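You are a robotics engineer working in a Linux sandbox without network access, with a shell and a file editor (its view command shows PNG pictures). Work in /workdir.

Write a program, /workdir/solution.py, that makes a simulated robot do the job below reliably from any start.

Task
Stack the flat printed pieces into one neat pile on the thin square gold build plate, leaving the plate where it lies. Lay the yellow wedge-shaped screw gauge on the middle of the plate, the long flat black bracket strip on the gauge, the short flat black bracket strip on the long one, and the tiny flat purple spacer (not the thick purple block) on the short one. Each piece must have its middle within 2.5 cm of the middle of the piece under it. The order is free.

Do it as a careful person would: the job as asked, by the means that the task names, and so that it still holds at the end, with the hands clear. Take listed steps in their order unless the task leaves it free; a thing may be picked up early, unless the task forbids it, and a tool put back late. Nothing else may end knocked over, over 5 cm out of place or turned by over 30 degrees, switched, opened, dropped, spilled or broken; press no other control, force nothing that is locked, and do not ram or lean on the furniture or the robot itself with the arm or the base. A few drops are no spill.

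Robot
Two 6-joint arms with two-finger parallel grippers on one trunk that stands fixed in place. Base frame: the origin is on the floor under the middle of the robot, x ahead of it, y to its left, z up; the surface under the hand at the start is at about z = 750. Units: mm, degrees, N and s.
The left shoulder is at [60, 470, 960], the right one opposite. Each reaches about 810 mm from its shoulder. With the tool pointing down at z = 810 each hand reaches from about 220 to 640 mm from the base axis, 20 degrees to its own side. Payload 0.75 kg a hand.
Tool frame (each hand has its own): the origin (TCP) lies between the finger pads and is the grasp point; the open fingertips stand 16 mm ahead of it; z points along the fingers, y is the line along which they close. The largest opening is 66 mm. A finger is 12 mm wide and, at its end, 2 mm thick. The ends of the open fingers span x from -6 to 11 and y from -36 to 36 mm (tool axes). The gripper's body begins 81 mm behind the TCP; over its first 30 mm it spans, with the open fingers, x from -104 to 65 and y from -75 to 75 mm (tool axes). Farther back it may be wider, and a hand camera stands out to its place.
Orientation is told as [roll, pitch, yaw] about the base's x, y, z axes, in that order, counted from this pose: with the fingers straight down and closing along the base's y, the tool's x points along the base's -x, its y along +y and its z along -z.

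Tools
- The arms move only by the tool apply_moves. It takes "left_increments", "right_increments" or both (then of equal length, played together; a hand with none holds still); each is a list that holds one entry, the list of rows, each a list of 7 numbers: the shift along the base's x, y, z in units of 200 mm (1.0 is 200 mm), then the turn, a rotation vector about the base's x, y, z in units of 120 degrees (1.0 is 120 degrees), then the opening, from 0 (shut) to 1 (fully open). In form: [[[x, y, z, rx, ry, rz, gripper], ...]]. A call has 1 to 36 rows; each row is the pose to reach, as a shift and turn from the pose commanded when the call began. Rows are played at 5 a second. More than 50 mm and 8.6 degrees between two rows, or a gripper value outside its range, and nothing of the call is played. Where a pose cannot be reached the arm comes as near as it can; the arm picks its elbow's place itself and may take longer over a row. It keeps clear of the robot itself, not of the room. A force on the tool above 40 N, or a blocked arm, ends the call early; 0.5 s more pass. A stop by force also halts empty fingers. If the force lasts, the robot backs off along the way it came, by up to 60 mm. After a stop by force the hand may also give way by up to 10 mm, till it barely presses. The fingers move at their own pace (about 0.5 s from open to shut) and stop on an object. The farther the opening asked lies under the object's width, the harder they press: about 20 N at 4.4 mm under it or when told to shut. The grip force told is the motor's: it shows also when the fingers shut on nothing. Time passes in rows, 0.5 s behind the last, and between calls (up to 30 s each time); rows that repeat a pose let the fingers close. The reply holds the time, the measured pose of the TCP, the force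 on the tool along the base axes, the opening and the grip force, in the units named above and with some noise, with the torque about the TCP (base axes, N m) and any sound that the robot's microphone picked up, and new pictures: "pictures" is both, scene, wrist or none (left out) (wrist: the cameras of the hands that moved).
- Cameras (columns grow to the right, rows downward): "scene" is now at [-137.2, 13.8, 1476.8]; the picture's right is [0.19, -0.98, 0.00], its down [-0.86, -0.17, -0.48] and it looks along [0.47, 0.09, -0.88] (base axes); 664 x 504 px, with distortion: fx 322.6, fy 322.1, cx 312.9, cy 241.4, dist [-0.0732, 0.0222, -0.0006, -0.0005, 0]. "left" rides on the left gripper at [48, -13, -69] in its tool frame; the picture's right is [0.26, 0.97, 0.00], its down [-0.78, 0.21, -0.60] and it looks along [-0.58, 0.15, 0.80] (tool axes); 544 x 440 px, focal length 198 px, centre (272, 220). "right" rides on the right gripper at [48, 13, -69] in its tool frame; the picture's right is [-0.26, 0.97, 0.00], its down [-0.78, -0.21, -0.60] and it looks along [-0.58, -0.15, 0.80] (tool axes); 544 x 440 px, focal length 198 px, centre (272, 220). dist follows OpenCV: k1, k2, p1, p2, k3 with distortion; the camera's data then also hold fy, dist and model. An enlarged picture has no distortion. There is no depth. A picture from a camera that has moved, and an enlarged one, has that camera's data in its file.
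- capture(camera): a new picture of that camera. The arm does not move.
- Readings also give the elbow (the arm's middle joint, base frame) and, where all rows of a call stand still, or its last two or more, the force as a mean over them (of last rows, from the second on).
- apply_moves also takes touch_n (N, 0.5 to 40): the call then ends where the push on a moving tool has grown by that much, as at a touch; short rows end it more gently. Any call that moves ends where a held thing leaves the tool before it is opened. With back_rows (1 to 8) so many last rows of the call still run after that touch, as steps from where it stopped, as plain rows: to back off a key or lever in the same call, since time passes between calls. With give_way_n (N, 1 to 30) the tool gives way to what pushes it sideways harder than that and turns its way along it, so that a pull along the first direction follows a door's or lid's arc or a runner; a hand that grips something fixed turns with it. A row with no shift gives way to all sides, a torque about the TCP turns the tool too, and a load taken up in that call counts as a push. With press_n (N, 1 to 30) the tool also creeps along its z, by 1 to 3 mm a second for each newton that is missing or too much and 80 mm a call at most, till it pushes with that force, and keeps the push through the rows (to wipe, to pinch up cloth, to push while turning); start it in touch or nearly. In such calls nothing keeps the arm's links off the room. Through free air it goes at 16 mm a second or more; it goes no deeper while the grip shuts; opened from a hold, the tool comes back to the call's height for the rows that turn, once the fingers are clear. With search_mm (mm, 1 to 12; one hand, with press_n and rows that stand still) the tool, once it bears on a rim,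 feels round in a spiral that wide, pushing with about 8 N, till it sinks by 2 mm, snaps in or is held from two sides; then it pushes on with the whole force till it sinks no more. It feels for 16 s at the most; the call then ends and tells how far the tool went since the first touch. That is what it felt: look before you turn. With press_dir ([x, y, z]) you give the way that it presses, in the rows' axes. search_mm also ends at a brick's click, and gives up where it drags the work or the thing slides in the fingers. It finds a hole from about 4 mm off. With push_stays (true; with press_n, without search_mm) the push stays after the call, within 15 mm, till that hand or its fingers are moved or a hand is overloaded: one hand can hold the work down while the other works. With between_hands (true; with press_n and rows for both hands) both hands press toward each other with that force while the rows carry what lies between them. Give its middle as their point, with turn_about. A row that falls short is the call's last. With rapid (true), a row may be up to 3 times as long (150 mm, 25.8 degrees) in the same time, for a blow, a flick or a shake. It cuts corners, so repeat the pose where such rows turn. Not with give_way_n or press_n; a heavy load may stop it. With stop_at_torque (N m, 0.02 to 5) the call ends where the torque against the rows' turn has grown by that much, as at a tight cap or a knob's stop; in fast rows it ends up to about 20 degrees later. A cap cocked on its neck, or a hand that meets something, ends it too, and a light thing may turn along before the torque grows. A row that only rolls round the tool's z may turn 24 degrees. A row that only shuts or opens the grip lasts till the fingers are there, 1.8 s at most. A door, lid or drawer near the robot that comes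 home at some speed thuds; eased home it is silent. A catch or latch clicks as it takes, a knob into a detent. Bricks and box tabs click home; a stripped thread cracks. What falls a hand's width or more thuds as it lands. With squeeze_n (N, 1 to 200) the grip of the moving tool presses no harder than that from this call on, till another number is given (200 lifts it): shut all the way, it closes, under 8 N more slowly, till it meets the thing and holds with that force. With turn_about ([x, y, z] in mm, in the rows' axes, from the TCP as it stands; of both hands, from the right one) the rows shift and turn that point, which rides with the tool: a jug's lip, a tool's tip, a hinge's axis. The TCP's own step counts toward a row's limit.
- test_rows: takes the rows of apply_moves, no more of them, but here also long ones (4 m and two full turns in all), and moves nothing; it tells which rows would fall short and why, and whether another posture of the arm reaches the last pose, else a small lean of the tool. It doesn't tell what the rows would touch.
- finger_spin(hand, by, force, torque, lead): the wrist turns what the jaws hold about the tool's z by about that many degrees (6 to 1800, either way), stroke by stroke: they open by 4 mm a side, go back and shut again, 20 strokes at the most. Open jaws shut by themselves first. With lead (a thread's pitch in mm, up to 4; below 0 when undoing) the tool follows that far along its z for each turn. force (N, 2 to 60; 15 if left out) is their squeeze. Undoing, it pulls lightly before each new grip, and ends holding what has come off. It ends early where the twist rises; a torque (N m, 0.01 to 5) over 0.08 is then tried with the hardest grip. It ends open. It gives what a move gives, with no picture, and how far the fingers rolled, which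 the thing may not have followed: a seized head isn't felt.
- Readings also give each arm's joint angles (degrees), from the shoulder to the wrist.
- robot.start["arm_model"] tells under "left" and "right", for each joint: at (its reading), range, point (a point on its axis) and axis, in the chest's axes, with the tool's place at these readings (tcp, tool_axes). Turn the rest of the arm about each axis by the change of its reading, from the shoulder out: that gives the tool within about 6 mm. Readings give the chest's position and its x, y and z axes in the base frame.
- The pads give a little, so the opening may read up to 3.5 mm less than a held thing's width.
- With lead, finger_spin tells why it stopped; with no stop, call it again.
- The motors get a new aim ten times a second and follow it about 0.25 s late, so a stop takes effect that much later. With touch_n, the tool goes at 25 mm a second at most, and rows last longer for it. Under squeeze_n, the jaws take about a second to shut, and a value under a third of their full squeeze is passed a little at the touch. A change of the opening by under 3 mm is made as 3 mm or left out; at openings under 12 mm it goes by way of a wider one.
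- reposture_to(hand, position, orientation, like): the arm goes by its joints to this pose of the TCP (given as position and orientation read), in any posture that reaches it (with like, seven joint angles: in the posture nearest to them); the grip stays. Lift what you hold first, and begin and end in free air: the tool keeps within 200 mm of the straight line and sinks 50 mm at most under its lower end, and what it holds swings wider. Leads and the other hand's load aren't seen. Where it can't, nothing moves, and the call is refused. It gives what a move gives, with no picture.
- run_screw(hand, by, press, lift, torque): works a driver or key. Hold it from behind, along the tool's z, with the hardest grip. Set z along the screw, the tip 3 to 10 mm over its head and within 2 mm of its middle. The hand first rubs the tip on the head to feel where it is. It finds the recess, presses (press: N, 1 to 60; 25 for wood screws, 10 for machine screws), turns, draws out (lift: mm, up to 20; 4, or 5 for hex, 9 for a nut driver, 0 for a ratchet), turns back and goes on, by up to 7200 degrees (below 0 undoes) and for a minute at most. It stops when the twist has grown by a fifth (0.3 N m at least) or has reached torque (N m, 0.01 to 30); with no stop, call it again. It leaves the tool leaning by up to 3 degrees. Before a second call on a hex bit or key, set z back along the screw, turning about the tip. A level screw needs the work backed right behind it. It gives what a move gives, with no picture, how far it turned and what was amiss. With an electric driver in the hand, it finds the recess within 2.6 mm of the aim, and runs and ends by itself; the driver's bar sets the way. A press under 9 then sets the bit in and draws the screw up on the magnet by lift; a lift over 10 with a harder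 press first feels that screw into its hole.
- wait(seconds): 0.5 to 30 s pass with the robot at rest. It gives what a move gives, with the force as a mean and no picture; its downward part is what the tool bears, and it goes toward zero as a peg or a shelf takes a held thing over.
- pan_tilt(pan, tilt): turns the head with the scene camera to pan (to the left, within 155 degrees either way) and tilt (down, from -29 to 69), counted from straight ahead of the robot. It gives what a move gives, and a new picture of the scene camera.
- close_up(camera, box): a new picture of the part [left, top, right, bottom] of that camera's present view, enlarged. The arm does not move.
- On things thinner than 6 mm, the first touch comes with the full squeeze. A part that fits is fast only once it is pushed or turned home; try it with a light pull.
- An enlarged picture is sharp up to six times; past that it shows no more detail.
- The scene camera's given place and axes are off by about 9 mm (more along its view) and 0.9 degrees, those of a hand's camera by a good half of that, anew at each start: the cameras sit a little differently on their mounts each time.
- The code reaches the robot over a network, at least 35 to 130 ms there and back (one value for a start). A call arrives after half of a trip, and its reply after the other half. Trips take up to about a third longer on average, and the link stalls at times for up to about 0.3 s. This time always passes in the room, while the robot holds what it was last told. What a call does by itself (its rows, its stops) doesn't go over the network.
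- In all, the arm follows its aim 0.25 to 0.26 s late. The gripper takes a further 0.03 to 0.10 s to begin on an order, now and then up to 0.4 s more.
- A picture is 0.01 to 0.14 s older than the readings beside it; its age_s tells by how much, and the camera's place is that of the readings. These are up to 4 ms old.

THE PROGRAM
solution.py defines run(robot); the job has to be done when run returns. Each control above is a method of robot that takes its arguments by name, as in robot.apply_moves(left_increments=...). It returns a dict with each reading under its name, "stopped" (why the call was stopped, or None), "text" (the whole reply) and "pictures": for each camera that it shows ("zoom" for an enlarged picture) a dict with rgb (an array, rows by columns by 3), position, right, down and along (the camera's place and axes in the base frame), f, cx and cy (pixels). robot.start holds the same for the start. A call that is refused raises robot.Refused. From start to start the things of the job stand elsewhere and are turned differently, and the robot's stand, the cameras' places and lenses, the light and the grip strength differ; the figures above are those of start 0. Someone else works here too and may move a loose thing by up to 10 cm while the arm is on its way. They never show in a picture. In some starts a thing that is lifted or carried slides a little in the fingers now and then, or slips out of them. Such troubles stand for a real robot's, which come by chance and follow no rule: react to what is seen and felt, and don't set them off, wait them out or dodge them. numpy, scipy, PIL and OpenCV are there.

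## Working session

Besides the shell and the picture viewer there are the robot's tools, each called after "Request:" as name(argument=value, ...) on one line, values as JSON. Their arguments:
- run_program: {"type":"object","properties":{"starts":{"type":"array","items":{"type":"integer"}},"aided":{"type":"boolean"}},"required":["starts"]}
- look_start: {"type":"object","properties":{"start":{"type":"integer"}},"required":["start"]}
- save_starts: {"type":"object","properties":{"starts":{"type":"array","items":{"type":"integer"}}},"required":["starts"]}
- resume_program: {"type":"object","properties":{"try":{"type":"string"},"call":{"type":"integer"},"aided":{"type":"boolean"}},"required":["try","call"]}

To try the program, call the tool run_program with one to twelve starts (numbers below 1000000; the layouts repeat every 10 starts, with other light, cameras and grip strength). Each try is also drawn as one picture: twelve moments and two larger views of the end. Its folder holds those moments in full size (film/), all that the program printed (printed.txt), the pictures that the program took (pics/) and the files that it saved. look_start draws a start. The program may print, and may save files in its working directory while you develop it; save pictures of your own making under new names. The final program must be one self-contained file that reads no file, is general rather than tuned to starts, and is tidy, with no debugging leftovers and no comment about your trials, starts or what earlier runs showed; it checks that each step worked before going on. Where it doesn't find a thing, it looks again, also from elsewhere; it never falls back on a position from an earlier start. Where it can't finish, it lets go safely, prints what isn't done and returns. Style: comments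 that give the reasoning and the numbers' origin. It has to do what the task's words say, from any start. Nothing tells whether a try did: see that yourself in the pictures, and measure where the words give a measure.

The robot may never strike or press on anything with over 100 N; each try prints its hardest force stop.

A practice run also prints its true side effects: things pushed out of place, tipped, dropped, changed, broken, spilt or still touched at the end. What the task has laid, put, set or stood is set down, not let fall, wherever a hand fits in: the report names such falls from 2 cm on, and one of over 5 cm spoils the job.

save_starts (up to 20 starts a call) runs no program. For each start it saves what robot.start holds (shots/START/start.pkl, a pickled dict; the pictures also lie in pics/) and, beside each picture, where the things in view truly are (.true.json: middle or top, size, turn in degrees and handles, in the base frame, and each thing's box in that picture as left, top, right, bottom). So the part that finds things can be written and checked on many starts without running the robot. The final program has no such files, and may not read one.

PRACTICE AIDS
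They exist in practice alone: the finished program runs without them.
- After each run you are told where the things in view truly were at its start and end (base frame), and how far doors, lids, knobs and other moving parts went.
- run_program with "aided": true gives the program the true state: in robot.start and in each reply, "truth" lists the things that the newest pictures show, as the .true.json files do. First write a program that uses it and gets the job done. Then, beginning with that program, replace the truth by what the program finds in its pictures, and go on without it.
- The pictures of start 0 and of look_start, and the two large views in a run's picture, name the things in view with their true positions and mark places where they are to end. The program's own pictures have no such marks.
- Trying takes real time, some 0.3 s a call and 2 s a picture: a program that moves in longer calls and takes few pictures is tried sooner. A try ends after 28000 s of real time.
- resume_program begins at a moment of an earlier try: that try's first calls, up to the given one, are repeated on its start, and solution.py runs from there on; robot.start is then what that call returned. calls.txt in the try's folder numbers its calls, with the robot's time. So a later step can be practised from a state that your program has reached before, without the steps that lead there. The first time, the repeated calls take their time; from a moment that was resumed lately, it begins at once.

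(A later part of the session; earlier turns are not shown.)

```bash
cd /workdir/dev; cat p2_shapes.py
```

```text
# ---------------------------------------------------------------------------
# The things of the job and how they are told in a picture.  Their measures
# are taken from enlarged pictures redrawn from above; each has its own x along
# its length and its origin at its middle.
# ---------------------------------------------------------------------------

Sighting = namedtuple("Sighting", "spot quality")


class Plan:
    """Pictures redrawn from straight above, on the level plane at height z."""

    def __init__(self, pictures, centre, half_size, z, step):
        self.step = step
        self.origin = np.asarray(centre, float) - half_size
        counts = (2 * np.broadcast_to(half_size, 2) / step).astype(int)
        grid = np.stack(np.meshgrid(np.arange(counts[0]), np.arange(counts[1])), axis=-1)
        points = at_height(self.origin + grid * step, z)
        self.layers = []
        self.seen = np.zeros(grid.shape[:2], bool)
        best_margin = np.full(grid.shape[:2], -np.inf)
        self.source = np.zeros(grid.shape[:2], int)
        for index, picture in enumerate(pictures):
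            pixels = picture.project(points).astype(np.float32)
            shown = picture.shows(pixels)
            if not shown.any():
                continue
            # Smooth first where the picture is finer than the plan, against grain.
            fineness = np.median(np.linalg.norm(np.gradient(pixels, axis=0), axis=-1)[shown])
            smooth = cv2.GaussianBlur(picture.rgb.astype(np.float32), (0, 0), max(0.3, 0.4 * fineness))
            self.layers.append((index, cv2.remap(smooth, pixels, None, cv2.INTER_LINEAR,
                                                 borderMode=cv2.BORDER_REPLICATE), shown))
            size = np.array(picture.hidden.shape[::-1])
            margin = np.where(shown, np.minimum(pixels, size - pixels).min(axis=-1), -np.inf)
            self.source[margin > best_margin] = index
            best_margin = np.maximum(margin, best_margin)
            self.seen |= shown

    def field(self, measure):
        """A measure of the colours, zero where nothing is seen.

        Each picture is measured by itself, as each has its own exposure.
        """
        merged = np.zeros(self.seen.shape, np.complex64)
        for index, rgb, shown in self.layers:
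            own = shown & (self.source == index)
            merged[own] = measure(rgb, shown, self.step)[own]
        return merged

    def sample(self, field, points):
        cells = (points - self.origin) / self.step
        return ndimage.map_coordinates(field, [cells[..., 1], cells[..., 0]], order=1)


def gold_or_not(rgb, shown, step):
    """+1 on yellow or gold, -1 elsewhere.

    The share of goldness in the brightness is about 0.5 on the plate and the
    gauge's bars, in shadow too, and under 0.15 on the bench.
    """
    share = goldness(rgb) / (rgb[..., :2].mean(axis=-1) + 25)
    warm = rgb[..., 0] > 0.8 * rgb[..., 1]           # not green
    return np.clip((share * warm - 0.25) / 0.08, -1, 1)


def yellow_stripes(rgb, shown, step):
    """Real part: +1 where it is more yellow than the 2.5 mm around, -1 where it is
    less, which holds in shadow, glare and blur alike.  Imaginary part: gold_or_not."""
    yellow = goldness(rgb)
    detail = yellow - cv2.GaussianBlur(yellow, (0, 0), 2.5 / step)
    # Grain alone swings by about 3 grey levels.
    swing = np.sqrt(cv2.GaussianBlur(detail ** 2, (0, 0), 2.5 / step) + 3 ** 2)
    return np.clip(detail / swing, -1, 1) + 1j * gold_or_not(rgb, shown, step)


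def purple(rgb, shown, step):
    """1 on purple: blue far above green, and red not below green as it is in blue."""
    red, green, blue = np.moveaxis(rgb, -1, 0)
    return (blue - green > 0.22 * blue + 8) & (red > 0.95 * green) & (blue > red)


def colourful(rgb, shown, step):
    """1 where the colours differ by more than a colour cast explains."""
    return np.ptp(rgb, axis=-1) > 0.3 * rgb.max(axis=-1) + 10


def edge_directions(rgb, shown, step):
    """Edges as complex numbers: size 0 to 1, angle twice that of the edge.

    A black strip may be lighter or darker than the bench beside it, but its
    edges are sharp where the bench's mottling is soft.  Doubling the angle
    makes both signs of contrast count alike; taking off the broad slope
    leaves out mottling, glare and shadows.
    """
    grey = np.sqrt(rgb.mean(axis=-1) + 10)
    detail = cv2.GaussianBlur(grey, (0, 0), 0.8) - cv2.GaussianBlur(grey, (0, 0), 2.5 / step)
    slope = np.gradient(detail, axis=1) + 1j * np.gradient(detail, axis=0)
    grain = 1.5 * np.percentile(np.abs(slope[shown]), 30) + 1e-3
    # Pooling over half a millimetre joins the upper and lower edge of a side face.
    pooled, strength = (ndimage.gaussian_filter(part, 0.45 / step) for part in (slope ** 2, np.abs(slope) ** 2))
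    return -pooled / (strength + grain ** 2)


class Thing:
    """A flat thing that is found by laying a pattern of marks over a plan.

    Each mark is a point and the value that the thing's `measure` has there.
    Marks come in groups of equal weight, so that a thing's ends and holes
    count as much as its long sides.
    """

    symmetry = 360.0      # the turn after which it looks the same
    spin = 0              # how fast a mark's value turns with the thing
    grip_yaw = 0.0        # the fingers' plane, from its own x
    grip_shifts = (0,)    # where along that plane it may be held
    step = 0.7            # the plan's fineness for a wide search
    sure = 0.35           # the quality from which a sighting is believed
    least_in_view = 0.25  # the share of a group's marks that must be seen for it to count

    def __init__(self, name, outline, thickness, groups):
        self.name, self.outline, self.thickness = name, np.array(outline, float), thickness
        self.radius = np.linalg.norm(self.outline, axis=1).max()
        self.points = np.concatenate([points for points, _ in groups])
        self.values = np.concatenate([values for _, values in groups])
        self.weights = np.concatenate([np.full(len(points), 1 / len(points) / len(groups))
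                                       for points, _ in groups])
        self.groups = np.repeat(np.arange(len(groups)), [len(points) for points, _ in groups])

    def agreement(self, plan, field, spot):
        """How well each mark agrees with the plan, from -1 to 1."""
        values = self.values * np.exp(1j * self.spin * np.radians(spot[2]))
        return (plan.sample(field, to_bench(Spot(*spot), self.points)) * values.conj()).real

    def candidates(self, plan, field, yaws, allowed, count=4):
        """The best few spots over the whole plan, by correlation."""
        pad = int(self.radius / plan.step) + 2
        shape = [fft.next_fast_len(size + pad) for size in field.shape]
        spectrum = fft.fft2(field, shape)
        best = np.full(field.shape, -np.inf, np.float32)
        best_yaw = np.zeros(field.shape)
        for yaw in yaws:
            pattern = np.zeros(shape, np.complex64)
            cells = np.round(to_bench(Spot(0, 0, yaw), self.points) / plan.step).astype(int)
            np.add.at(pattern, (cells[:, 1], cells[:, 0]),
                      self.weights * self.values * np.exp(1j * self.spin * np.radians(yaw)))
            score = fft.ifft2(spectrum * fft.fft2(pattern).conj()).real
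            score = score[:field.shape[0], :field.shape[1]]
            best_yaw[score > best] = yaw
            best = np.maximum(best, score)
        best[~allowed] = -np.inf
        for _ in range(count):
            row, column = np.unravel_index(best.argmax(), best.shape)
            if np.isfinite(best[row, column]):
                yield Spot(*(plan.origin + plan.step * np.array([column, row])), best_yaw[row, column])
            cv2.circle(best, (int(column), int(row)), int(5 / plan.step) + 1, -np.inf, -1)

    def polish(self, plan, field, spot):
        """Climb to the best agreement nearby, in ever smaller strides."""
        spot = np.array(spot)
        moves = np.array(list(itertools.product((0, -1, 1), repeat=3)))
        moves = moves * plan.step * [1, 1, np.degrees(1 / self.radius)]
        for stride in (1, 1, 0.5, 0.5, 0.25):
            tries = spot + stride * moves
            spot = max(tries, key=lambda pose: self.weights @ self.agreement(plan, field, pose))
        return Spot(*spot)

    def judge(self, plan, field, spot, needed):
        """Quality of a spot: halfway between its mean group and its worst group in view."""
        in_view = plan.sample(plan.seen.astype(np.float32), to_bench(spot, self.points))
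        counted = np.bincount(self.groups, in_view) > self.least_in_view * np.bincount(self.groups)
        if counted.mean() < needed:
            return 0.0
        sums = np.bincount(self.groups, self.agreement(plan, field, spot))
        means = sums[counted] / np.bincount(self.groups, in_view)[counted]
        return (means.mean() + means.min()) / 2

    def find(self, pictures, centre, reach, base_z, yaw=0.0, yaw_reach=180.0, needed=1.0):
        """The best Sighting with its middle within `reach` of `centre`, or None.

        `base_z` is the height of what the thing lies on, `needed` the share of
        its groups of marks that must be in view.
        """
        step = self.step if np.max(reach) > 60 else self.step / 2
        plan = Plan(pictures, centre, np.add(reach, self.radius), base_z + self.thickness, step)
        field = plan.field(self.measure)
        border = int(self.radius / step)
        allowed = np.zeros(field.shape, bool)
        allowed[border:-border, border:-border] = True
        # Between two yaws tried, the farthest mark moves by three cells.
        yaw_step = np.degrees(3 * step / self.radius)
        yaw_reach = min(yaw_reach, self.symmetry / 2)
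        yaws = yaw + np.arange(-yaw_reach, yaw_reach + yaw_step / 2, yaw_step)
        spots = [self.polish(plan, field, spot) for spot in self.candidates(plan, field, yaws, allowed)]
        sightings = [Sighting(spot, self.judge(plan, field, spot, needed)) for spot in spots]
        best = max(sightings, key=lambda sighting: sighting.quality, default=None)
        return best if best and best.quality >= self.sure else None


def cells_within(outline, spacing):
    low, high = outline.min(axis=0), outline.max(axis=0)
    grid = itertools.product(*(np.arange(a + spacing / 2, b, spacing) for a, b in zip(low, high)))
    return np.array([point for point in grid if gap_to(outline, point) < -0.4])


class Plate(Thing):
    """192 x 182 mm with a tab of 8 mm at one end: gold inside, anything else around."""

    measure = staticmethod(gold_or_not)
    step = 3.0
    least_in_view = 0.1   # a hand just over it sees little of the rim

    def __init__(self):
        outline = np.array([(-96, -91), (96, -91), (96, -34), (104, -22.5),
                            (104, 22.5), (96, 34), (96, 91), (-96, 91)], float)
        # Only a band along the rim is looked at, so a pile on it does no harm.
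        points, directions = along_lines(sides(outline), 6, inset=2)
        inward = directions[:, ::-1] * [-1, 1]
        inside = np.concatenate([points + depth * inward for depth in (2, 6, 12, 24)])
        outside = np.concatenate([points - depth * inward for depth in (2, 6, 12)])
        super().__init__("gold build plate", outline, 1.0,
                         [(inside, np.ones(len(inside))), (outside, -np.ones(len(outside)))])
        # The corners are rounded by 3 mm, so the straight edges end short of them.
        self.rim, self.rim_directions = along_lines(sides(outline), 4, inset=4)


class Gauge(Thing):
    """A black-topped wedge with fifteen yellow bars, each as long as its number."""

    measure = staticmethod(yellow_stripes)
    grip_yaw = 9.0        # half the wedge's angle, so both fingers bear alike
    grip_shifts = (0, 8, -8, -16)        # well short of where it flares out
    LENGTHS = (4, 6, 8, 10, 12, 14, 15, 16, 18, 20, 22, 25, 30, 35, 40)

    def __init__(self):
        outline = np.array([(-45.5, 0), (45.5, 0), (45.5, 52.2), (38.9, 52.2), (26.4, 39.7),
                            (23.3, 37.2), (17.3, 34.8), (-45.5, 14.3)])
        points = cells_within(outline, 0.9)
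        bar = np.clip(np.round((points[:, 0] + 40.8) / 5.83), 0, 14).astype(int)
        aside = np.abs(points[:, 0] + 40.8 - 5.83 * bar)
        beyond = points[:, 1] - np.array(self.LENGTHS)[bar]
        bars, ribs = (aside < 1.4) & (beyond < -0.5), (aside > 2.0) & (beyond < 0)
        # The middle is taken between that of the wedge's waist (14.6 mm from its
        # straight side) and that of the box around it (26.1 mm).
        outline, points = outline - (0, 18.6), points - (0, 18.6)
        super().__init__("screw gauge", outline, 3.0,
                         [(points[part], np.full(part.sum(), value))
                          for part, value in ((bars, 1), (ribs, -1), (bars, 1j), (beyond > 0.5, -1j))])


class Bracket(Thing):
    """A black strip, 2 mm thick, with holes of 3.4 mm along it."""

    measure = staticmethod(edge_directions)
    symmetry = 180.0
    spin = 2

    def __init__(self, name, length, width, holes):
        outline = rectangle(length, width)
        lines = [along_lines([side], 1.0, inset=1.5) for side in sides(outline)]
        around = np.array([heading(angle) for angle in range(0, 360, 30)])
        for half in np.array_split(holes, 2):
            lines.append((np.concatenate([1.7 * around + (x, 0) for x in half]),
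                          np.tile(around[:, ::-1] * [-1, 1], (len(half), 1))))
        super().__init__(name, outline, 2.0,
                         [(points, (directions @ [1, 1j]) ** 2) for points, directions in lines])
        self.grip_shifts = [shift for shift in range(-24, 25, 8) if abs(shift) < length / 4]

    def judge(self, plan, field, spot, needed):
        """Two edges a strip's width apart are a bracket only with grey between them."""
        spine = to_bench(spot, np.linspace(self.outline[0], self.outline[1], 20) * (0.9, 0))
        coloured = plan.sample(plan.field(colourful).real, spine).mean() > 0.3
        return 0.0 if coloured else super().judge(plan, field, spot, needed)


class Spacer:
    """Two purple blocks in a row, 24 x 10 mm in all.

    Its size tells it from the thick purple block and from purple filament.
    """

    name = "purple spacer"
    outline = rectangle(24, 10)
    thickness, radius, grip_yaw, grip_shifts = 7.0, 13.0, 0.0, (0,)

    def find(self, pictures, centre, reach, base_z, yaw=0.0, yaw_reach=180.0, needed=1.0):
        """As Thing.find.  At half its height, its blur by perspective is even."""
        step = 0.5 if np.max(reach) > 60 else 0.25
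        plan = Plan(pictures, centre, np.add(reach, self.radius), base_z + self.thickness / 2, step)
        mask = ndimage.binary_opening(plan.field(purple).real > 0.5, iterations=round(1 / step))
        # Widening by 4 mm joins the two blocks across the dark bridge between them.
        labels, count = ndimage.label(ndimage.distance_transform_edt(~mask) * step < 4)
        sightings = []
        for label in range(1, count + 1):
            points = np.argwhere(mask & (labels == label))[:, ::-1] * step + plan.origin
            (x, y), (length, width), angle = cv2.minAreaRect(points.astype(np.float32))
            if width > length:
                length, width, angle = width, length, angle + 90
            if 21.5 < length < 33 and 6 < width < 18 and 80 < len(points) * step ** 2 < 420:
                spot = Spot(x, y, yaw + wrap(angle - yaw, 180))
                sightings.append(Sighting(spot, 1 - abs(length - 26) / 26))
        return max(sightings, key=lambda sighting: sighting.quality, default=None)


PLATE = Plate()
GAUGE = Gauge()
LONG = Bracket("long flat bracket", 110, 16, (-49, -16.3, 16.3, 49))
SHORT = Bracket("short flat bracket", 44, 13, (-16, 16))
SPACER = Spacer()
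PILE = (PLATE, GAUGE, LONG, SHORT, SPACER)       # from the bottom up
```

```bash
cd /workdir/dev; cat p3_arm.py p4_calib.py
```

```text
# ---------------------------------------------------------------------------
# An arm.  Its poses are those of the point between the fingertips, as they
# truly are once the joints' offsets have been found.
# ---------------------------------------------------------------------------

TIPS = np.array([2.5, 0.0, 16.0])    # middle of the fingers' end edges, tool frame
TIP_HALF_WIDTH = 5.0                 # a finger's end edge is 10 mm long
FULL_OPENING = 66.0
TURNING_JOINTS = [0, 1, 3, 4, 5, 6]  # the third of the seven readings is no joint

# Of 606 mm from shoulder to wrist.  With the elbow any straighter, its friction
# alone reads as nearly the 40 N at which the arm is stopped.
WRIST_REACH = 575.0

# Swings that take each joint well across its slack, the angle by which friction
# lets it trail its command (up to 1.6 degrees at the shoulder, 0.7 elsewhere).
TEST_SWING = np.array([1.5, 4.5, 3.0, 2.0, 2.0, 2.0])


class Trouble(Exception):
    """A step did not work out; the job takes a new look and goes on from there."""


def tool_axes(yaw, lean=0.0):
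    """Fingers closing on the level, across `yaw`, and pointing `lean` ahead of down."""
    return turn(yaw * UP) @ turn([0, -lean, 0]) @ FINGERS_DOWN


def finger_edges(opening):
    """Three edges of each finger that the hand camera sees against the bench.

    Tool frame, measured over the plate: the outer ridge, the end and the far
    rim of the pad, directed so that the finger lies to their right.
    """
    half = opening / 2
    lines = np.array([[(10.4, half + 7.9, 2), (7.6, half + 2.1, 15.5)],
                      [(6.5, half, 16), (-1.3, half, 16)],
                      [(-2.7, half + 0.1, 15), (-7.0, half + 1.3, 2)]])
    return along_lines([*lines[:, ::-1], *(lines * (1, -1, 1))], 1.2)


def finger_bodies(opening):
    """Corners of each finger and of its holder in the tool frame, about 1 mm oversize."""
    finger = [(8.5, -0.7, 17), (8.5, 3, 17), (-3.5, -0.7, 17), (-3.5, 3, 17),
              (22, 5, -50), (22, 32, -50), (-26, 5, -50), (-26, 32, -50)]
    holder = list(itertools.product((-22, 22), (12, 70), (-30, -60)))
    return [(np.array(body) + (0, opening / 2, 0)) * (1, side, 1)
            for body in (finger, holder) for side in (1, -1)]


class Arm:
    def __init__(self, robot, side):
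        self.robot, self.side = robot, side
        self.outward = 1 if side == "left" else -1
        model = robot.start["arm_model"][side]
        chest = np.array(robot.start["chest position"])
        self.model_angles, self.limits, self.pivots, self.hinges = (
            np.array(model[key], float)[TURNING_JOINTS] for key in ("at", "range", "point", "axis"))
        self.pivots += chest
        self.hinges /= np.linalg.norm(self.hinges, axis=1, keepdims=True)
        self.model_tcp = chest + model["tcp"]
        self.model_axes = Rotation.from_matrix(np.array(model["tool_axes"]).T).as_matrix()
        self.shoulder = self.pivots[1]
        self.wrist_to_tcp = np.linalg.norm(self.model_tcp - self.pivots[4])
        self.offsets = np.zeros(6)       # true minus read joint angles
        self.mount = np.zeros(6)         # the camera's shift and turn from its told pose
        self.take_reply(robot.start)
        self.command = self.read_pose()
        self.free_command = self.command
        self.slack = np.zeros(6)
        self.lead = np.zeros(6)          # where each joint's command stands within its slack
        self.grip = FULL_OPENING
        self.parked = False
        self.camera = Shot(self, robot.start["pictures"][side])      # for aiming close-ups

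    # -- kinematics

    def forward(self, angles):
        """TCP, tool axes and the 6 x 6 rates of both by the joints."""
        rotation, shift = np.eye(3), np.zeros(3)
        pivots, hinges = [], []
        turns = turn(self.hinges * (angles - self.model_angles)[:, None])
        for pivot, hinge, joint_turn in zip(self.pivots, self.hinges, turns):
            pivots.append(rotation @ pivot + shift)
            hinges.append(rotation @ hinge)
            shift = shift + rotation @ (pivot - joint_turn @ pivot)
            rotation = rotation @ joint_turn
        tcp = rotation @ self.model_tcp + shift
        rates = np.vstack([np.radians(np.cross(hinges, tcp - np.array(pivots))).T, np.array(hinges).T])
        return tcp, rotation @ self.model_axes, rates

    def inverse(self, tcp, axes, angles):
        """The joint angles for a pose, found from nearby ones."""
        for _ in range(40):
            at_tcp, at_axes, rates = self.forward(angles)
            miss = np.concatenate([tcp - at_tcp, turn_between(at_axes, axes)])
            if np.abs(miss).max() < 0.005:
                return angles
            step = np.linalg.solve(rates.T @ rates + 1e-4 * np.eye(6), rates.T @ miss)
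            angles = angles + step / max(1.0, np.abs(step).max() / 10)
        raise Trouble(f"the {self.side} arm cannot reach {np.round(tcp)}")

    def overreach(self, tips, axes):
        """By how much the wrist would be too far from the shoulder."""
        wrist = tips - axes @ (TIPS + self.wrist_to_tcp * UP)
        return np.linalg.norm(wrist - self.shoulder) - WRIST_REACH

    def within_reach(self, tips, axes):
        """These tips, drawn toward the shoulder as far as they must be."""
        inward = at_height(-heading(self.direction_to(tips)), 0)
        while self.overreach(tips, axes) > 0 and inward @ (self.shoulder - tips) > 100:
            tips = tips + 3 * inward
        return tips

    def direction_to(self, point):
        return bearing(np.asarray(point[:2]) - self.shoulder[:2])

    # -- readings

    def reading(self, name):
        return self.reply[f"{self.side}_{name}"]

    def read_pose(self):
        axes = Rotation.from_euler("xyz", self.reading("orientation"), degrees=True).as_matrix()
        return np.array(self.reading("position")), axes @ FINGERS_DOWN

    def take_reply(self, reply):
        """The pose is told more finely than the joints, so these are taken from it."""
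        self.reply = reply
        self.angles = self.inverse(*self.read_pose(),
                                   np.array(self.reading("joint angles"))[TURNING_JOINTS])

    def pose(self):
        """True place of the fingertips and true tool axes."""
        tcp, axes, _ = self.forward(self.angles + self.offsets)
        return tcp + axes @ TIPS, axes

    def spot(self):
        tips, axes = self.pose()
        return Spot(tips[0], tips[1], bearing(axes[:, 1]) - 90)

    # -- pictures

    def shoot(self, around=None):
        """A Shot of the hand camera, enlarged onto the points `around` if given."""
        if around is None:
            return Shot(self, self.robot.capture(camera=self.side)["pictures"][self.side])
        box = self.camera.placed(self.angles + self.offsets, self.mount).box_around(around)
        return Shot(self, self.robot.close_up(camera=self.side, box=box)["pictures"]["zoom"])

    def shoot_fingers(self):
        """A Shot enlarged onto the fingertips, with 30 mm to spare for the mount's error."""
        tips, axes = self.pose()
        return self.shoot([tips + axes @ (x, y, 0) for x, y in rectangle(50, 90)])

    # -- moving

    def play(self, commands):
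        """Send TCP poses as rows, in as many calls as they need."""
        self.parked = False
        for first in range(0, len(commands), 36):
            batch = commands[first:first + 36]
            tcp, axes = self.command
            rows = [[*((to_tcp - tcp) / 200), *(turn_between(axes, to_axes) / 120),
                     self.grip / FULL_OPENING] for to_tcp, to_axes in batch]
            self.take_reply(self.robot.apply_moves(**{f"{self.side}_increments": [rows]}))
            self.command = batch[-1]
            if self.reply["stopped"]:
                self.command = self.read_pose()
                raise Trouble(f"the {self.side} arm was stopped: {self.reply['stopped']}")

    def measure_slack(self):
        """Bring the joints to one command from either side, and see how far apart they stop."""
        home = self.inverse(*self.command, self.angles)
        stops = []
        for swing in (TEST_SWING, -TEST_SWING):
            shares = (0.33, 0.67, 1, 1, 0.67, 0.4, 0.2, 0.1, 0, 0)
            self.play([self.forward(home + share * swing)[:2] for share in shares])
            stops.append(self.angles)
        # A little less than was measured, so that leading a joint does not overshoot.
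        self.slack = 0.85 * np.maximum(stops[0] - stops[1], 0) / 2
        self.lead = self.slack.copy()
        trace('slack', self.side, np.round(self.slack, 2))

    def move(self, tips, axes=None, stride=25.0):
        """Take the fingertips along a straight line, `stride` mm a row.

        The line starts where the hand truly is, and each joint is led by as
        much as it trails, so a second call makes up what the first one missed.
        """
        start, start_axes = self.pose()
        swing = turn_between(start_axes, start_axes if axes is None else axes)
        count = int(max(np.linalg.norm(tips - start) / stride, np.linalg.norm(swing) / 5)) + 1
        angles = first_angles = self.angles
        lead = self.lead
        sag = self.inverse(*self.command, angles) - lead - angles
        commands = []
        for share in np.arange(1, count + 1) / count:
            row_axes = turn(share * swing) @ start_axes
            row_tcp = start + share * (tips - start) - row_axes @ TIPS
            change = self.inverse(row_tcp, row_axes, angles + self.offsets) - self.offsets - angles
            angles = angles + change
            # A joint that turns back is led across its slack within a few times
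            # its own travel: at once on a long move, warily on a small correction.
            lead = np.clip(lead + 2 * change, -self.slack, self.slack)
            commands.append(self.forward(angles + sag + lead)[:2])
        self.play(commands + commands[-1:])
        trace('   J', self.side[0], count, 'want', np.round(angles - first_angles, 2), 'got', np.round(self.angles - first_angles, 2), 'trail', np.round(self.angles - (angles + sag + lead), 2))
        # A joint that has just turned is at the end of its slack.
        turned = self.angles - first_angles
        self.lead = np.clip(lead + angles - self.angles, -self.slack, self.slack)
        self.lead = np.where((np.abs(turned) > 0.2) & (turned * change > 0), np.sign(turned) * self.slack, self.lead)

    def rise_to(self, z):
        tips, _ = self.pose()
        if tips[2] < z - 5:
            self.move(at_height(tips[:2], z))

        """Open or shut on the spot; four rows let the fingers get there."""
        self.grip = float(np.clip(opening, 0, FULL_OPENING))
        self.play([self.command] * 4)

    def touch_down(self, tips, axes):
        """Lower the fingertips onto what is expected at `tips`, and press lightly.

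        Each step makes up the last one's sideways miss, except close to the
        end, where that would drag what is touched.  The hand is in touch when
        it stops sinking and the force has grown over the friction's share, or,
        as a stretched arm gives by 1 mm for each newton, when it stays 4 mm behind.
        """
        for height in (14, 10, 7, 5.5, 4.5, 3.5):
            miss = self.pose()[0] - tips
            if miss[2] > height + 2.5 or miss[2] > 3 and np.linalg.norm(miss[:2]) > 1.2:
                self.move(tips + min(height, miss[2] - 0.5) * UP, axes, stride=5)
                trace('down', np.round(self.pose()[0] - tips, 1), self.reading('ft_force'))
        # A correction may have turned the shoulder back, which would seem like a touch.
        angles = self.inverse(*self.command, self.angles)
        angles[1] += self.slack[1] - self.lead[1]
        self.lead[1] = self.slack[1]
        self.free_command = self.forward(angles)[:2]
        self.play([self.free_command] * 2)
        behind, friction = 0.0, max(self.reading("ft_force")[2], 4.0)
        trace('ready', np.round(self.pose()[0] - tips, 1), self.reading('ft_force'))
        while self.pose()[0][2] > tips[2] - 10:
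            z = self.pose()[0][2]
            self.play([(self.command[0] - 1.2 * UP, self.command[1])] * 2)
            sunk, force = z - self.pose()[0][2], self.reading("ft_force")[2]
            trace('touch', self.side, np.round(self.pose()[0] - tips, 1), round(sunk, 2), self.reading('ft_force'), np.round(turn_between(axes, self.pose()[1]), 1))
            if sunk > 0.4:
                behind, friction, self.free_command = 0.0, min(force, friction + 0.5), self.command
                continue
            behind += 1.2 - sunk
            if behind > 4 or force > friction + 3:
                return
        raise Trouble(f"the {self.side} hand felt nothing under it")

    def lift_off(self):
        """After touch_down, come just clear, so that the fingers drag nothing.

        Friction keeps up the push till the shoulder has crossed its slack, so
        that joint alone is drawn back, in steps of 1 to 2 mm, till the hand rises.
        """
        z = self.pose()[0][2]
        angles = self.inverse(*self.free_command, self.angles)
        angles[1] -= 1.6 * self.slack[1]
        for _ in range(12):
            angles[1] -= 0.2
            self.play([self.forward(angles)[:2]])
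            trace('liftoff', round(self.pose()[0][2] - z, 2))
            if self.pose()[0][2] > z + 0.4:
                break
        self.lead[1] = -self.slack[1]

    def park(self):
        """High up at the arm's own side, out of the scene camera's view of the bench."""
        if self.parked:
            return
        tcp = np.array([300.0, 400.0 * self.outward, BENCH_Z + 250])
        self.rise_to(BENCH_Z + 90)
        self.move(tcp + FINGERS_DOWN @ TIPS, FINGERS_DOWN)
        # Rows count from the commanded pose, which no reading tells.  This sets it outright.
        self.take_reply(self.robot.reposture_to(hand=self.side, position=tcp.tolist(), orientation=[0, 0, 0],
                                                like=list(self.reading("joint angles"))))
        self.command, self.parked = (tcp, FINGERS_DOWN), True


class Shot:
    """A hand camera's picture, with the joint angles and the opening at that moment."""

    def __init__(self, arm, data):
        self.arm, self.data = arm, data
        self.angles, self.opening = arm.angles, arm.reading("gripper_width")
        told = Picture(data)
        tcp, axes, _ = arm.forward(self.angles)
        self.camera_place, self.camera_axes = (told.place - tcp) @ axes, axes.T @ told.axes

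    def in_tool_frame(self, mount):
        return Picture(self.data, self.camera_place + mount[:3], turn(mount[3:]) @ self.camera_axes)

    def placed(self, angles, mount):
        """The picture in the base frame, for these true joint angles and this camera mount."""
        tcp, axes, _ = self.arm.forward(angles)
        local = self.in_tool_frame(mount)
        return Picture(self.data, tcp + axes @ local.place, axes @ local.axes)

    def picture(self):
        """The picture as well placed as is known by now, with the fingers masked."""
        picture = self.placed(self.angles + self.arm.offsets, self.arm.mount)
        picture.hidden = self.in_tool_frame(self.arm.mount).without(finger_bodies(self.opening)).hidden
        return picture
# ---------------------------------------------------------------------------
# Calibration.  The hands lie several degrees from where they are read, which
# is too much for pinching a strip 2 mm thick.  Fixed offsets of the joints
# account for nearly all of it; they and the cameras' true mounts are found
# from views of the plate, whose size is known, and of the fingers against it.
# ---------------------------------------------------------------------------

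# How far each unknown is expected to be off (after the task's figures).
PLATE_SPREAD = [60, 60, 20, 2]                   # x, y, yaw, bench height
OFFSET_SPREAD = [0.7, 0.5, 0.5, 2.0, 1.5, 3.0]   # shoulder to wrist
MOUNT_SPREAD = [5, 4, 6, 0.4, 0.4, 0.4]          # shift, turn
SCENE_SPREAD = [6, 6, 20, 0.8, 0.8, 0.8]         # in the camera's own axes


def gold_image(picture, blur):
    return cv2.GaussianBlur(goldness(picture.rgb), (0, 0), blur)


def scene_picture(data, mount):
    told = Picture(data)
    return Picture(data, told.place + told.axes @ mount[:3], told.axes @ turn(mount[3:]))


def finger_edge_set(shot, part):
    """The fingers' edges in a close-up; `part` of the unknowns is the camera's mount."""
    points, directions = finger_edges(shot.opening)

    def where(unknowns):
        picture = shot.in_tool_frame(unknowns[part])
        return picture.project(points), picture.project(points + directions)

    picture = Picture(shot.data)
    return Edges(picture, gold_image(picture, 1.5), where, 2.0)


def plate_edge_set(picture, placed, reach):
    """The plate's rim in a picture; `placed` gives its camera for the unknowns."""
    def where(unknowns):
        spot, z, camera = Spot(*unknowns[:3]), unknowns[3] + PLATE.thickness, placed(unknowns)
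        return [camera.project(at_height(to_bench(spot, points), z))
                for points in (PLATE.rim, PLATE.rim + PLATE.rim_directions)]

    return Edges(picture, gold_image(picture, 0.8), where, reach)


def find_mount(finger_shots):
    """The camera's mount from close-ups of the fingers over the plate.

    It may be off by more than a finger's width, so all shifts are tried first
    for the one with gold outside the fingers' edges and dark inside.
    """
    edge_sets = [finger_edge_set(shot, slice(0, 6)) for shot in finger_shots]
    shifts = np.array(list(itertools.product(np.arange(-16, 16.1, 1.0), repeat=3)))
    contrast = 0
    for shot, edges in zip(finger_shots, edge_sets):
        normals = edge_normals(*edges.where(np.zeros(6)))[::2]
        points = finger_edges(shot.opening)[0][::2]
        pixels = shot.in_tool_frame(np.zeros(6)).project(points - shifts[:, None])
        outer, inner = (ndimage.map_coordinates(edges.image, (pixels + aside * normals).T[::-1],
                                                order=0, mode="nearest") for aside in (-6, 6))
        contrast = contrast + np.clip(outer - inner, -40, 40).sum(axis=0)
    start = np.concatenate([shifts[contrast.argmax()], np.zeros(3)])
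    mount, tally = fit_edges(edge_sets, start, np.zeros(6), np.array(MOUNT_SPREAD), (8, 6, 4, 3, 3))
    trace('mount', np.round(mount, 1), tally.T.tolist())
    if tally[:, 1].sum() < 0.6 * len(edge_sets) * len(finger_edges(0)[0]):
        raise Trouble("the fingers were not made out against the plate")
    return mount


def calibrate(arms, plate_shots, finger_shots, scene_views, plate):
    """Fit everything at once.  Sets the arms' offsets and mounts, and returns
    the plate's spot, the bench's height and the scene camera's mount."""
    spread = np.concatenate([PLATE_SPREAD, SCENE_SPREAD] + [OFFSET_SPREAD + MOUNT_SPREAD] * len(arms))
    start = np.zeros(len(spread))
    edge_sets = [plate_edge_set(Picture(data), lambda values, data=data: scene_picture(data, values[4:10]), 2.5)
                 for data in scene_views]
    parts = {arm: (slice(10 + 12 * index, 16 + 12 * index), slice(16 + 12 * index, 22 + 12 * index))
             for index, arm in enumerate(arms)}
    for arm, (offsets, mount) in parts.items():
        start[mount] = arm.mount
        edge_sets += [finger_edge_set(shot, mount) for shot in finger_shots[arm]]
        edge_sets += [plate_edge_set(shot.picture(), lambda values, shot=shot, offsets=offsets, mount=mount:
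                                     shot.placed(shot.angles + values[offsets], values[mount]), 1.0)
                      for shot in plate_shots[arm]]
    # The plate is so nearly square that the first guess may be a quarter turn out.
    for quarter in (0, 90, -90, 180):
        expected = np.zeros(len(spread))
        expected[:4] = start[:4] = plate.x, plate.y, plate.yaw + quarter, BENCH_Z
        found, tally = fit_edges(edge_sets, start, expected, spread, (36, 28, 20, 14, 9, 6, 4, 3, 3, 3))
        trace('calib', quarter, np.round(found[:10], 1), tally.T.tolist())
        if tally[:, 1].sum() > 0.7 * tally[:, 0].sum():
            for arm, (offsets, mount) in parts.items():
                arm.offsets, arm.mount = found[offsets], found[mount]
                trace('  ', arm.side, np.round(arm.offsets, 2), np.round(arm.mount, 1))
            return Spot(*found[:3]), found[3], found[4:10]
    raise Trouble("the views of the plate do not agree")
```

```bash
cd /workdir/dev; cat p5_job.py
```

```text
# ---------------------------------------------------------------------------
# The job.
# ---------------------------------------------------------------------------

# Heights of the fingertips over what they are going for.
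LOOK_HEIGHT = 75.0       # the hand camera takes in all that is within 10 cm
HOVER_HEIGHT = 22.0      # over a complete pile (15 mm), with room for the arm's sag
CARRY_HEIGHT = 28.0      # over the bench; low, so that what slips does not fall far

# The part of the bench within the arms' reach, and six enlargements that cover it.
BENCH_MIDDLE, BENCH_REACH = np.array([400.0, 0.0]), np.array([220.0, 440.0])
TILES = list(itertools.product((290, 480), (280, 0, -280)))
TILE = rectangle(230, 310)

LEANS = range(0, 31, 3)  # leaning the fingers ahead gains about 4 mm of reach a degree
ROUNDS = 20              # each mishap takes one

# How a piece is to be taken: `hold` is the hand's spot in the piece's own axes,
# `width` the piece's there, `margin` how far beside it each finger comes down,
# and `goal_yaw` the hand's yaw where it sets the piece down.
Grip = namedtuple("Grip", "arm hold width margin lean goal_yaw")


def combine(spot, inner):
    """The spot on the bench of something that lies at `inner` in the axes of `spot`."""
    return Spot(*to_bench(spot, middle(inner)), wrap(spot.yaw + inner.yaw))


def relative(spot, other):
    """Where `other` lies in the axes of `spot`."""
    return Spot(*to_own(spot, middle(other)), wrap(other.yaw - spot.yaw))


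def distance(spot, other):
    return np.linalg.norm(middle(spot) - middle(other))


def support_of(thing):
    return PILE[PILE.index(thing) - 1]


def body_of(thing, spot, base_z):
    """The corners of a piece, a millimetre oversize."""
    outline = to_bench(spot, thing.outline + np.sign(thing.outline))
    return np.concatenate([at_height(outline, z) for z in (base_z, base_z + thing.thickness)])


def least_lean(arm, hands, z):
    """The least lean with which an arm reaches all these spots, or infinity."""
    return next((lean for lean in LEANS if all(
        arm.overreach(at_height(middle(hand), z), tool_axes(hand.yaw, lean)) < 0 for hand in hands)), np.inf)


class Job:
    def __init__(self, robot):
        self.robot = robot
        self.arms = [Arm(robot, "left"), Arm(robot, "right")]
        self.bench_z = BENCH_Z
        self.scene_mount = np.zeros(6)
        self.calibrated = False
        self.spots = {}          # where things were last seen
        self.homes = {}          # where they were first seen
        self.order = list(PILE)  # as they may lie on each other: what was carried last is on top
        self.held = None         # the grip and its first pose, from shutting till letting go

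    # -- what lies where

    def outline(self, thing):
        return to_bench(self.spots[thing], thing.outline)

    def tops(self, things):
        """Outline and height of each of these things, given from the bottom up."""
        tops = []
        for thing in filter(self.spots.get, things):
            z = self.height_at(middle(self.spots[thing]), tops)
            tops.append((self.outline(thing), z + thing.thickness))
        return tops

    def height_at(self, point, tops):
        return max([self.bench_z] + [z for outline, z in tops if gap_to(outline, point) < 0])

    def base_z(self, thing, spot=None):
        """The height of what a thing lies on, or would lie on at another spot."""
        below = self.order[:self.order.index(thing)]
        return self.height_at(middle(spot or self.spots[thing]), self.tops(below))

    def above(self, thing):
        """The known pieces that would be on top if they overlapped this thing."""
        return list(filter(self.spots.get, self.order[self.order.index(thing) + 1:]))

    def uncovered(self, thing, pictures):
        """The pictures less all that may be hidden of this thing by other pieces."""
        bodies = [body_of(other, self.spots[other], self.base_z(other)) for other in self.above(thing)]
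        return [picture.without(bodies) for picture in pictures]

    def is_laid(self, thing):
        """Whether a piece lies along its support, safe from tipping and well within the task's 25 mm.

        The gauge's middle is open to 10 mm of doubt, which leaves 15.  A piece is
        held to less while nothing lies on it, so that it is not in doubt later.
        """
        support = support_of(thing)
        if thing not in self.spots or support not in self.spots or thing not in self.above(support):
            return False
        covered = any(overlap(self.outline(thing), self.outline(other)) for other in self.above(thing))
        off_middle, askew, inside = (15, 35, 0) if covered else (10, 20, 2.5)
        place = relative(self.spots[support], self.spots[thing])
        return (np.linalg.norm(middle(place)) < off_middle and gap_to(support.outline, middle(place)) < -inside
                and (support is PLATE or abs(wrap(place.yaw - support.grip_yaw, 180)) < askew))

    def still_to_lay(self):
        return list(itertools.dropwhile(self.is_laid, PILE[1:]))

    def in_the_way(self, thing):
        """The loose pieces that lie on this one, where it is to go, or on one of those; from the top down."""
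        goal, found = to_bench(self.goal(thing), thing.outline), []
        for other in filter(self.spots.get, sorted(self.still_to_lay(), key=self.order.index)):
            areas = [self.outline(lower) for lower in found]
            if other is not thing:
                areas += [goal, self.outline(thing)] if other in self.above(thing) else [goal]
            if any(overlap(self.outline(other), area) for area in areas):
                found.append(other)
        return found[::-1]

    # -- looking

    def clear_away(self, but=None):
        for arm in self.arms:
            if arm is not but:
                arm.park()

    def scene_views(self):
        """Enlargements of the whole bench, with the hands out of the way."""
        self.clear_away()
        whole = scene_picture(self.robot.pan_tilt(pan=0, tilt=56)["pictures"]["scene"], self.scene_mount)
        boxes = [whole.box_around(at_height(TILE + tile, self.bench_z)) for tile in TILES]
        return [self.robot.close_up(camera="scene", box=box)["pictures"]["zoom"] for box in boxes]

    def view_plate(self, arm, plate):
        """Shots of the plate in four postures, between which every joint turns, and of the fingers."""
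        yaw = arm.direction_to(middle(plate))

        def go(back, height, twist=0):
            axes = tool_axes(yaw + twist * arm.outward)
            tips = at_height(middle(plate) - back * heading(yaw), BENCH_Z + height)
            arm.move(arm.within_reach(tips, axes), axes)

        arm.set_grip(40)
        go(0, 165)
        plate_shots = [arm.shoot()]
        # The scene camera's guess may be 4 cm out; the fingers must come over the plate.
        sighting = PLATE.find([plate_shots[0].picture()], middle(plate), 150, BENCH_Z)
        if not sighting:
            raise Trouble(f"the {arm.side} hand does not see the plate")
        plate = sighting.spot
        arm.measure_slack()
        go(35, 55)
        plate_shots.append(arm.shoot())
        finger_shots = [arm.shoot_fingers()]
        arm.set_grip(20)
        finger_shots.append(arm.shoot_fingers())
        arm.set_grip(FULL_OPENING)
        arm.mount = find_mount(finger_shots)
        for posture in ((0, 110, -50), (170, 130, 90)):
            go(*posture)
            plate_shots.append(arm.shoot())
        arm.park()
        return plate, plate_shots, finger_shots

    def calibrate(self, scene_views):
        pictures = [Picture(data) for data in scene_views]
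        sighting = PLATE.find(pictures, BENCH_MIDDLE, BENCH_REACH, BENCH_Z)
        plate = sighting.spot if sighting else Spot(*BENCH_MIDDLE, 0)
        plate_shots, finger_shots = {}, {}
        for arm in self.arms:
            plate, plate_shots[arm], finger_shots[arm] = self.view_plate(arm, plate)
        plate, self.bench_z, self.scene_mount = calibrate(self.arms, plate_shots, finger_shots,
                                                          scene_views, plate)
        self.spots = {PLATE: plate}
        self.calibrated = True

    def find_again(self, thing, pictures, reach, yaw_reach=25.0, needed=0.6):
        """Look for a thing near where it was, and note where it is."""
        spot = self.spots[thing]
        sighting = thing.find(self.uncovered(thing, pictures), middle(spot), reach, self.base_z(thing),
                              spot.yaw, yaw_reach, needed)
        trace('again', thing.name, reach, np.round(spot, 1), round(self.base_z(thing), 1), '->', sighting and (np.round(sighting.spot, 1), round(sighting.quality, 2)))
        if sighting:
            self.spots[thing] = sighting.spot
        return bool(sighting)

    def find_anywhere(self, thing, pictures, centre=BENCH_MIDDLE, reach=BENCH_REACH):
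        """Every part must be in view: the end of the long bracket would pass for half a short one."""
        sighting = thing.find(self.uncovered(thing, pictures), centre, reach, self.bench_z)
        trace('anywhere', thing.name, sighting and (np.round(sighting.spot, 1), round(sighting.quality, 2)))
        if sighting:
            self.spots[thing] = sighting.spot
            self.homes.setdefault(thing, sighting.spot)
        return bool(sighting)

    def search_by_hand(self, thing):
        """Look over the bench with the hand cameras, which see what the scene camera cannot."""
        for arm in self.arms:
            self.clear_away(but=arm)
            arm.grip = FULL_OPENING
            for x, y in ((280, 370), (450, 370), (450, 220), (280, 220), (280, 70), (450, 70)):
                point, axes = np.array([x, y * arm.outward]), tool_axes(0)
                arm.move(arm.within_reach(at_height(point + (40, 0), self.bench_z + 140), axes), axes)
                pictures = [arm.shoot(at_height(point + rectangle(280, 280), self.bench_z)).picture()]
                if self.find_anywhere(thing, pictures, point, 100):
                    self.find_again(thing, pictures, 15)
                    return self.clear_away()
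        raise Trouble(f"the {thing.name} is not to be seen")

    def survey(self):
        """Find the things with the hands clear, from the top down, so that what covers each is known."""
        views = self.scene_views()
        if not self.calibrated:
            self.calibrate(views)
        pictures = [scene_picture(data, self.scene_mount) for data in views]
        unmoved, newly_found = [], []
        for thing in reversed(self.order):
            before = self.spots.get(thing)
            if before and self.find_again(thing, pictures, 12):
                if distance(before, self.spots[thing]) < 5:
                    unmoved.append(thing)
            elif self.find_anywhere(thing, pictures):
                newly_found.append(thing)
            elif before and any(gap_to(self.outline(thing), middle(self.spots[other])) < 0 for other in unmoved):
                # Too little of it shows, but it has not left from under a piece that has not moved.
                unmoved.append(thing)
            else:
                self.spots.pop(thing, None)
        # Only now is it known at what height each of these lies.
        for thing in reversed(newly_found):
            self.find_again(thing, pictures, 12)
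        if PLATE not in self.spots:
            self.search_by_hand(PLATE)
        while self.still_to_lay() and self.still_to_lay()[0] not in self.spots:
            self.search_by_hand(self.still_to_lay()[0])

    def look_at(self, arm, thing, reach):
        """Find a thing in an enlarged picture of the hand camera."""
        square = rectangle(2, 2) * (thing.radius + reach) + middle(self.spots[thing])
        return self.find_again(thing, [arm.shoot(at_height(square, self.base_z(thing))).picture()], reach)

    # -- planning

    def goal(self, thing):
        """Each piece is laid along the one under it.  The gauge sets that line: square
        to the plate, unless both arms reach the middle better at another angle."""
        support = support_of(thing)
        x, y, yaw = self.spots[support]
        if support is not PLATE:
            return Spot(x, y, yaw + support.grip_yaw)

        def cost(angle):
            line = Spot(x, y, wrap(yaw + angle, 180))
            return (max(least_lean(arm, [line], self.bench_z) for arm in self.arms)
                    + abs(wrap(angle, 90)) / 15 + abs(line.yaw) / 100)

        return Spot(x, y, wrap(yaw + min(range(0, 180, 10), key=cost), 180) - thing.grip_yaw)

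    def holds(self, thing):
        """The ways to pinch a piece, each as cost, hold, width and margin.

        It is held across, near its middle; lengthwise only if its sides are blocked.
        """
        spot, base_z = self.spots[thing], self.base_z(thing)
        tops = self.tops([other for other in self.order if other is not thing])
        for cost, shift, twist in [(abs(shift) / 8, shift, 0) for shift in thing.grip_shifts] + [(10, 0, 90)]:
            line = Spot(*(shift * heading(thing.grip_yaw)), thing.grip_yaw + twist)
            chord = [y for y in np.arange(-60, 60, 0.25) if gap_to(thing.outline, to_bench(line, (0, y))) < 0]
            width, hold = chord[-1] - chord[0], combine(line, Spot(0, (chord[0] + chord[-1]) / 2, 0))

            def highest(gaps):
                points = [(x, side * (width / 2 + gap)) for x in (-7, 0, 7) for side in (1, -1) for gap in gaps]
                return max(self.height_at(point, tops) for point in to_bench(combine(spot, hold), points))

            def drawback(margin):
                # Anything higher than the piece's underside is in the fingers' way, and
                # fingers that land lower would take the piece's support with it.
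                misfit = max(0, highest(np.arange(0.5, margin + 4)) - base_z) + max(0, base_z - highest([margin + 1]))
                return 2 * (6 - margin) + 30 * misfit / thing.thickness

            margin = min((6.0, 4.5, 3.0, 2.0), key=drawback)
            if width + 2 * margin <= FULL_OPENING:
                yield cost + drawback(margin), hold, width, margin

    def plan_grip(self, thing, goal):
        """The best hold, arm and lean.  The lean is the same at both ends, so the piece stays level."""
        options = []
        for (cost, hold, width, margin), arm, flip, goal_flip in itertools.product(
                self.holds(thing), self.arms, (0, 180), (0, 180)):
            hold = Spot(hold.x, hold.y, hold.yaw + flip)
            ends = [combine(self.spots[thing], hold), combine(combine(goal, Spot(0, 0, goal_flip)), hold)]
            twists = [wrap(end.yaw - arm.direction_to(middle(end))) for end in ends]
            lean = least_lean(arm, ends, self.bench_z)
            # The last joint turns 175 degrees either way from the arm's own line.
            if np.isfinite(lean) and np.abs(twists).max() < 160:
                cost += (lean + np.abs(twists).sum() / 40 + abs(twists[0] - twists[1]) / 40
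                         + abs(wrap(ends[0].yaw - arm.spot().yaw)) / 200 - arm.outward * ends[0].y / 50)
                # Fingers that lean toward the wedge's wide end ride up over its sides.
                if thing is GAUGE and abs(wrap(hold.yaw)) < 90:
                    cost += 4 * max(0, lean - 3)
                options.append((cost, Grip(arm, hold, width, margin, lean, ends[1].yaw)))
        if not options:
            raise Trouble(f"neither arm reaches both the {thing.name} and its place")
        return min(options, key=lambda option: option[0])[1]

    # -- handling

    def hand_pose(self, grip, spot, z):
        """Fingertips and tool axes that hold a piece at this spot, with its underside at z."""
        hand = combine(spot, grip.hold)
        # A leaning finger's end edge touches with its rear corner.
        lift = TIP_HALF_WIDTH * np.sin(np.radians(grip.lean))
        return at_height(middle(hand), z + lift), tool_axes(hand.yaw, grip.lean)

    def as_brought(self, grip, goal):
        """A piece's goal, turned end for end if that is how the hand brings it."""
        return min((goal, combine(goal, Spot(0, 0, 180))),
                   key=lambda spot: abs(wrap(spot.yaw + grip.hold.yaw - grip.goal_yaw)))

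    def approach(self, thing, goal):
        """Come down over a piece in stages, looking at each, as it may be moved meanwhile."""
        height = LOOK_HEIGHT
        for _ in range(8):
            grip = self.plan_grip(thing, goal)
            arm, before = grip.arm, self.spots[thing]
            trace('grip', thing.name, arm.side, np.round(grip.hold, 1), np.round(grip[2:], 1))
            self.clear_away(but=arm)
            tips, axes = self.hand_pose(grip, before, self.base_z(thing) + height)
            arm.rise_to(tips[2])
            arm.grip = FULL_OPENING if height == LOOK_HEIGHT else grip.width + 2 * grip.margin
            if height == LOOK_HEIGHT:
                arm.move(arm.within_reach(tips, axes), axes)
                if not self.look_at(arm, thing, 25):
                    raise Trouble(f"the {thing.name} is not where it was")
            else:
                arm.move(tips, axes, stride=15)
                if not self.look_at(arm, thing, 12):
                    height = LOOK_HEIGHT
                    continue
            shift, twist = distance(before, self.spots[thing]), abs(wrap(before.yaw - self.spots[thing].yaw))
            if height == HOVER_HEIGHT and shift < 4 and twist < 8:
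                return grip
            height = HOVER_HEIGHT if shift < 25 else LOOK_HEIGHT
        raise Trouble(f"the {thing.name} does not stay in one place")

    def take(self, thing, goal):
        grip = self.approach(thing, goal)
        arm, base_z = grip.arm, self.base_z(thing)
        pose = self.hand_pose(grip, self.spots[thing], base_z)
        arm.touch_down(*pose)
        self.held = grip, pose
        arm.set_grip(0)
        trace('shut', arm.reading('gripper_width'), arm.reading('grasp_force'), np.round(arm.pose()[0] - pose[0], 1))
        arm.lift_off()
        # The pads give by up to 3.5 mm.
        if not -4.5 < arm.reading("gripper_width") - grip.width < 3.5:
            self.open_and_rise(grip)
            raise Trouble(f"the fingers did not close on the {thing.name}")
        del self.spots[thing]
        self.order.sort(key=lambda other: other is thing)
        arm.move(at_height(pose[0][:2], max(self.bench_z + CARRY_HEIGHT, base_z + 15)), stride=8)
        self.check_hold(thing, grip)
        return grip

    def is_holding(self, grip):
        return grip.width / 2 < grip.arm.reading("gripper_width")

    def check_hold(self, thing, grip):
        trace('hold', grip.arm.reading('gripper_width'), np.round(grip.arm.pose()[0], 1))
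        if not self.is_holding(grip):
            raise Trouble(f"the {thing.name} has slipped out")

    def look_before_laying(self, thing, grip):
        """Hold the piece beside the pile and make sure that this is still in its place."""
        arm, support = grip.arm, support_of(thing)
        tips, axes = self.hand_pose(grip, self.as_brought(grip, self.goal(thing)), self.bench_z + CARRY_HEIGHT)
        side = axes[:, 1] * np.sign(axes[:, 1] @ (arm.shoulder - tips))
        arm.move(arm.within_reach(tips + 32 * side - 10 * axes[:, 0] * (1, 1, 0), axes), axes)
        self.check_hold(thing, grip)
        square = rectangle(2, 2) * (support.radius + 10) + middle(self.spots[support])
        carried = body_of(thing, combine(arm.spot(), relative(grip.hold, Spot(0, 0, 0))), arm.pose()[0][2] - 1)
        picture = arm.shoot(at_height(square, self.bench_z)).picture().without([carried])
        # From so low down a finger hides half of the pile, but that will do to confirm it.
        if not self.find_again(support, [picture], 8, yaw_reach=6, needed=0.3):
            raise Trouble(f"the {support.name} is not where it was")

    def open_and_rise(self, grip):
        arm = grip.arm
        arm.set_grip(max(grip.width, arm.reading("gripper_width")) + 12)
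        self.held = None
        trace('opened', np.round(arm.pose()[0], 1))
        arm.move(arm.pose()[0] + 15 * UP, stride=5)

    def set_down(self, grip, tips, axes):
        """Lower a piece till it lies, let go of it there and draw the fingers up."""
        arm = grip.arm
        arm.move(at_height(tips[:2], max(arm.pose()[0][2], tips[2] + 14)), axes)
        arm.touch_down(tips, axes)
        arm.lift_off()
        trace('eased', np.round(arm.pose()[0] - tips, 1), arm.reading('gripper_width'))
        self.open_and_rise(grip)

    def put(self, thing, grip, goal):
        """Set a carried piece down at its goal and see where it has come to lie."""
        arm, goal = grip.arm, self.as_brought(grip, goal)
        tips, axes = self.hand_pose(grip, goal, self.base_z(thing, goal))
        self.set_down(grip, tips, axes)
        self.spots[thing] = goal
        arm.grip = FULL_OPENING
        arm.move(arm.within_reach(tips + 45 * UP, axes), axes)
        if not self.look_at(arm, thing, 15):
            raise Trouble(f"the {thing.name} is not seen where it was set down")

    def lay(self, thing):
        """Add a piece to the pile, after putting back whatever a mishap has left in its way."""
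        for other in self.in_the_way(thing):
            self.put(other, self.take(other, self.homes[other]), self.homes[other])
        grip = self.take(thing, self.goal(thing))
        self.look_before_laying(thing, grip)
        self.put(thing, grip, self.goal(thing))
        if not self.is_laid(thing):
            raise Trouble(f"the {thing.name} does not lie in the middle of the {support_of(thing).name}")

    def let_go(self):
        """After a mishap: put what is still held back where it came from, and lift the fingers clear."""
        if self.held and self.is_holding(self.held[0]):
            self.set_down(self.held[0], *self.held[1])
        self.held = None
        for arm in self.arms:
            arm.rise_to(self.bench_z + LOOK_HEIGHT)


def run(robot):
    job = Job(robot)
    # The last round only lets go and looks.
    for rounds_left in range(ROUNDS, -1, -1):
        try:
            job.let_go()
            job.survey()
            if not job.still_to_lay():
                print("The pile is complete.")
                return
            if rounds_left:
                for thing in itertools.takewhile(job.spots.get, job.still_to_lay()):
                    job.lay(thing)
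        except (Trouble, robot.Refused) as trouble:
            print(f"Taking a new look: {trouble}.")
    print("Not done. Still to be laid:", ", ".join(thing.name for thing in job.still_to_lay()))
```

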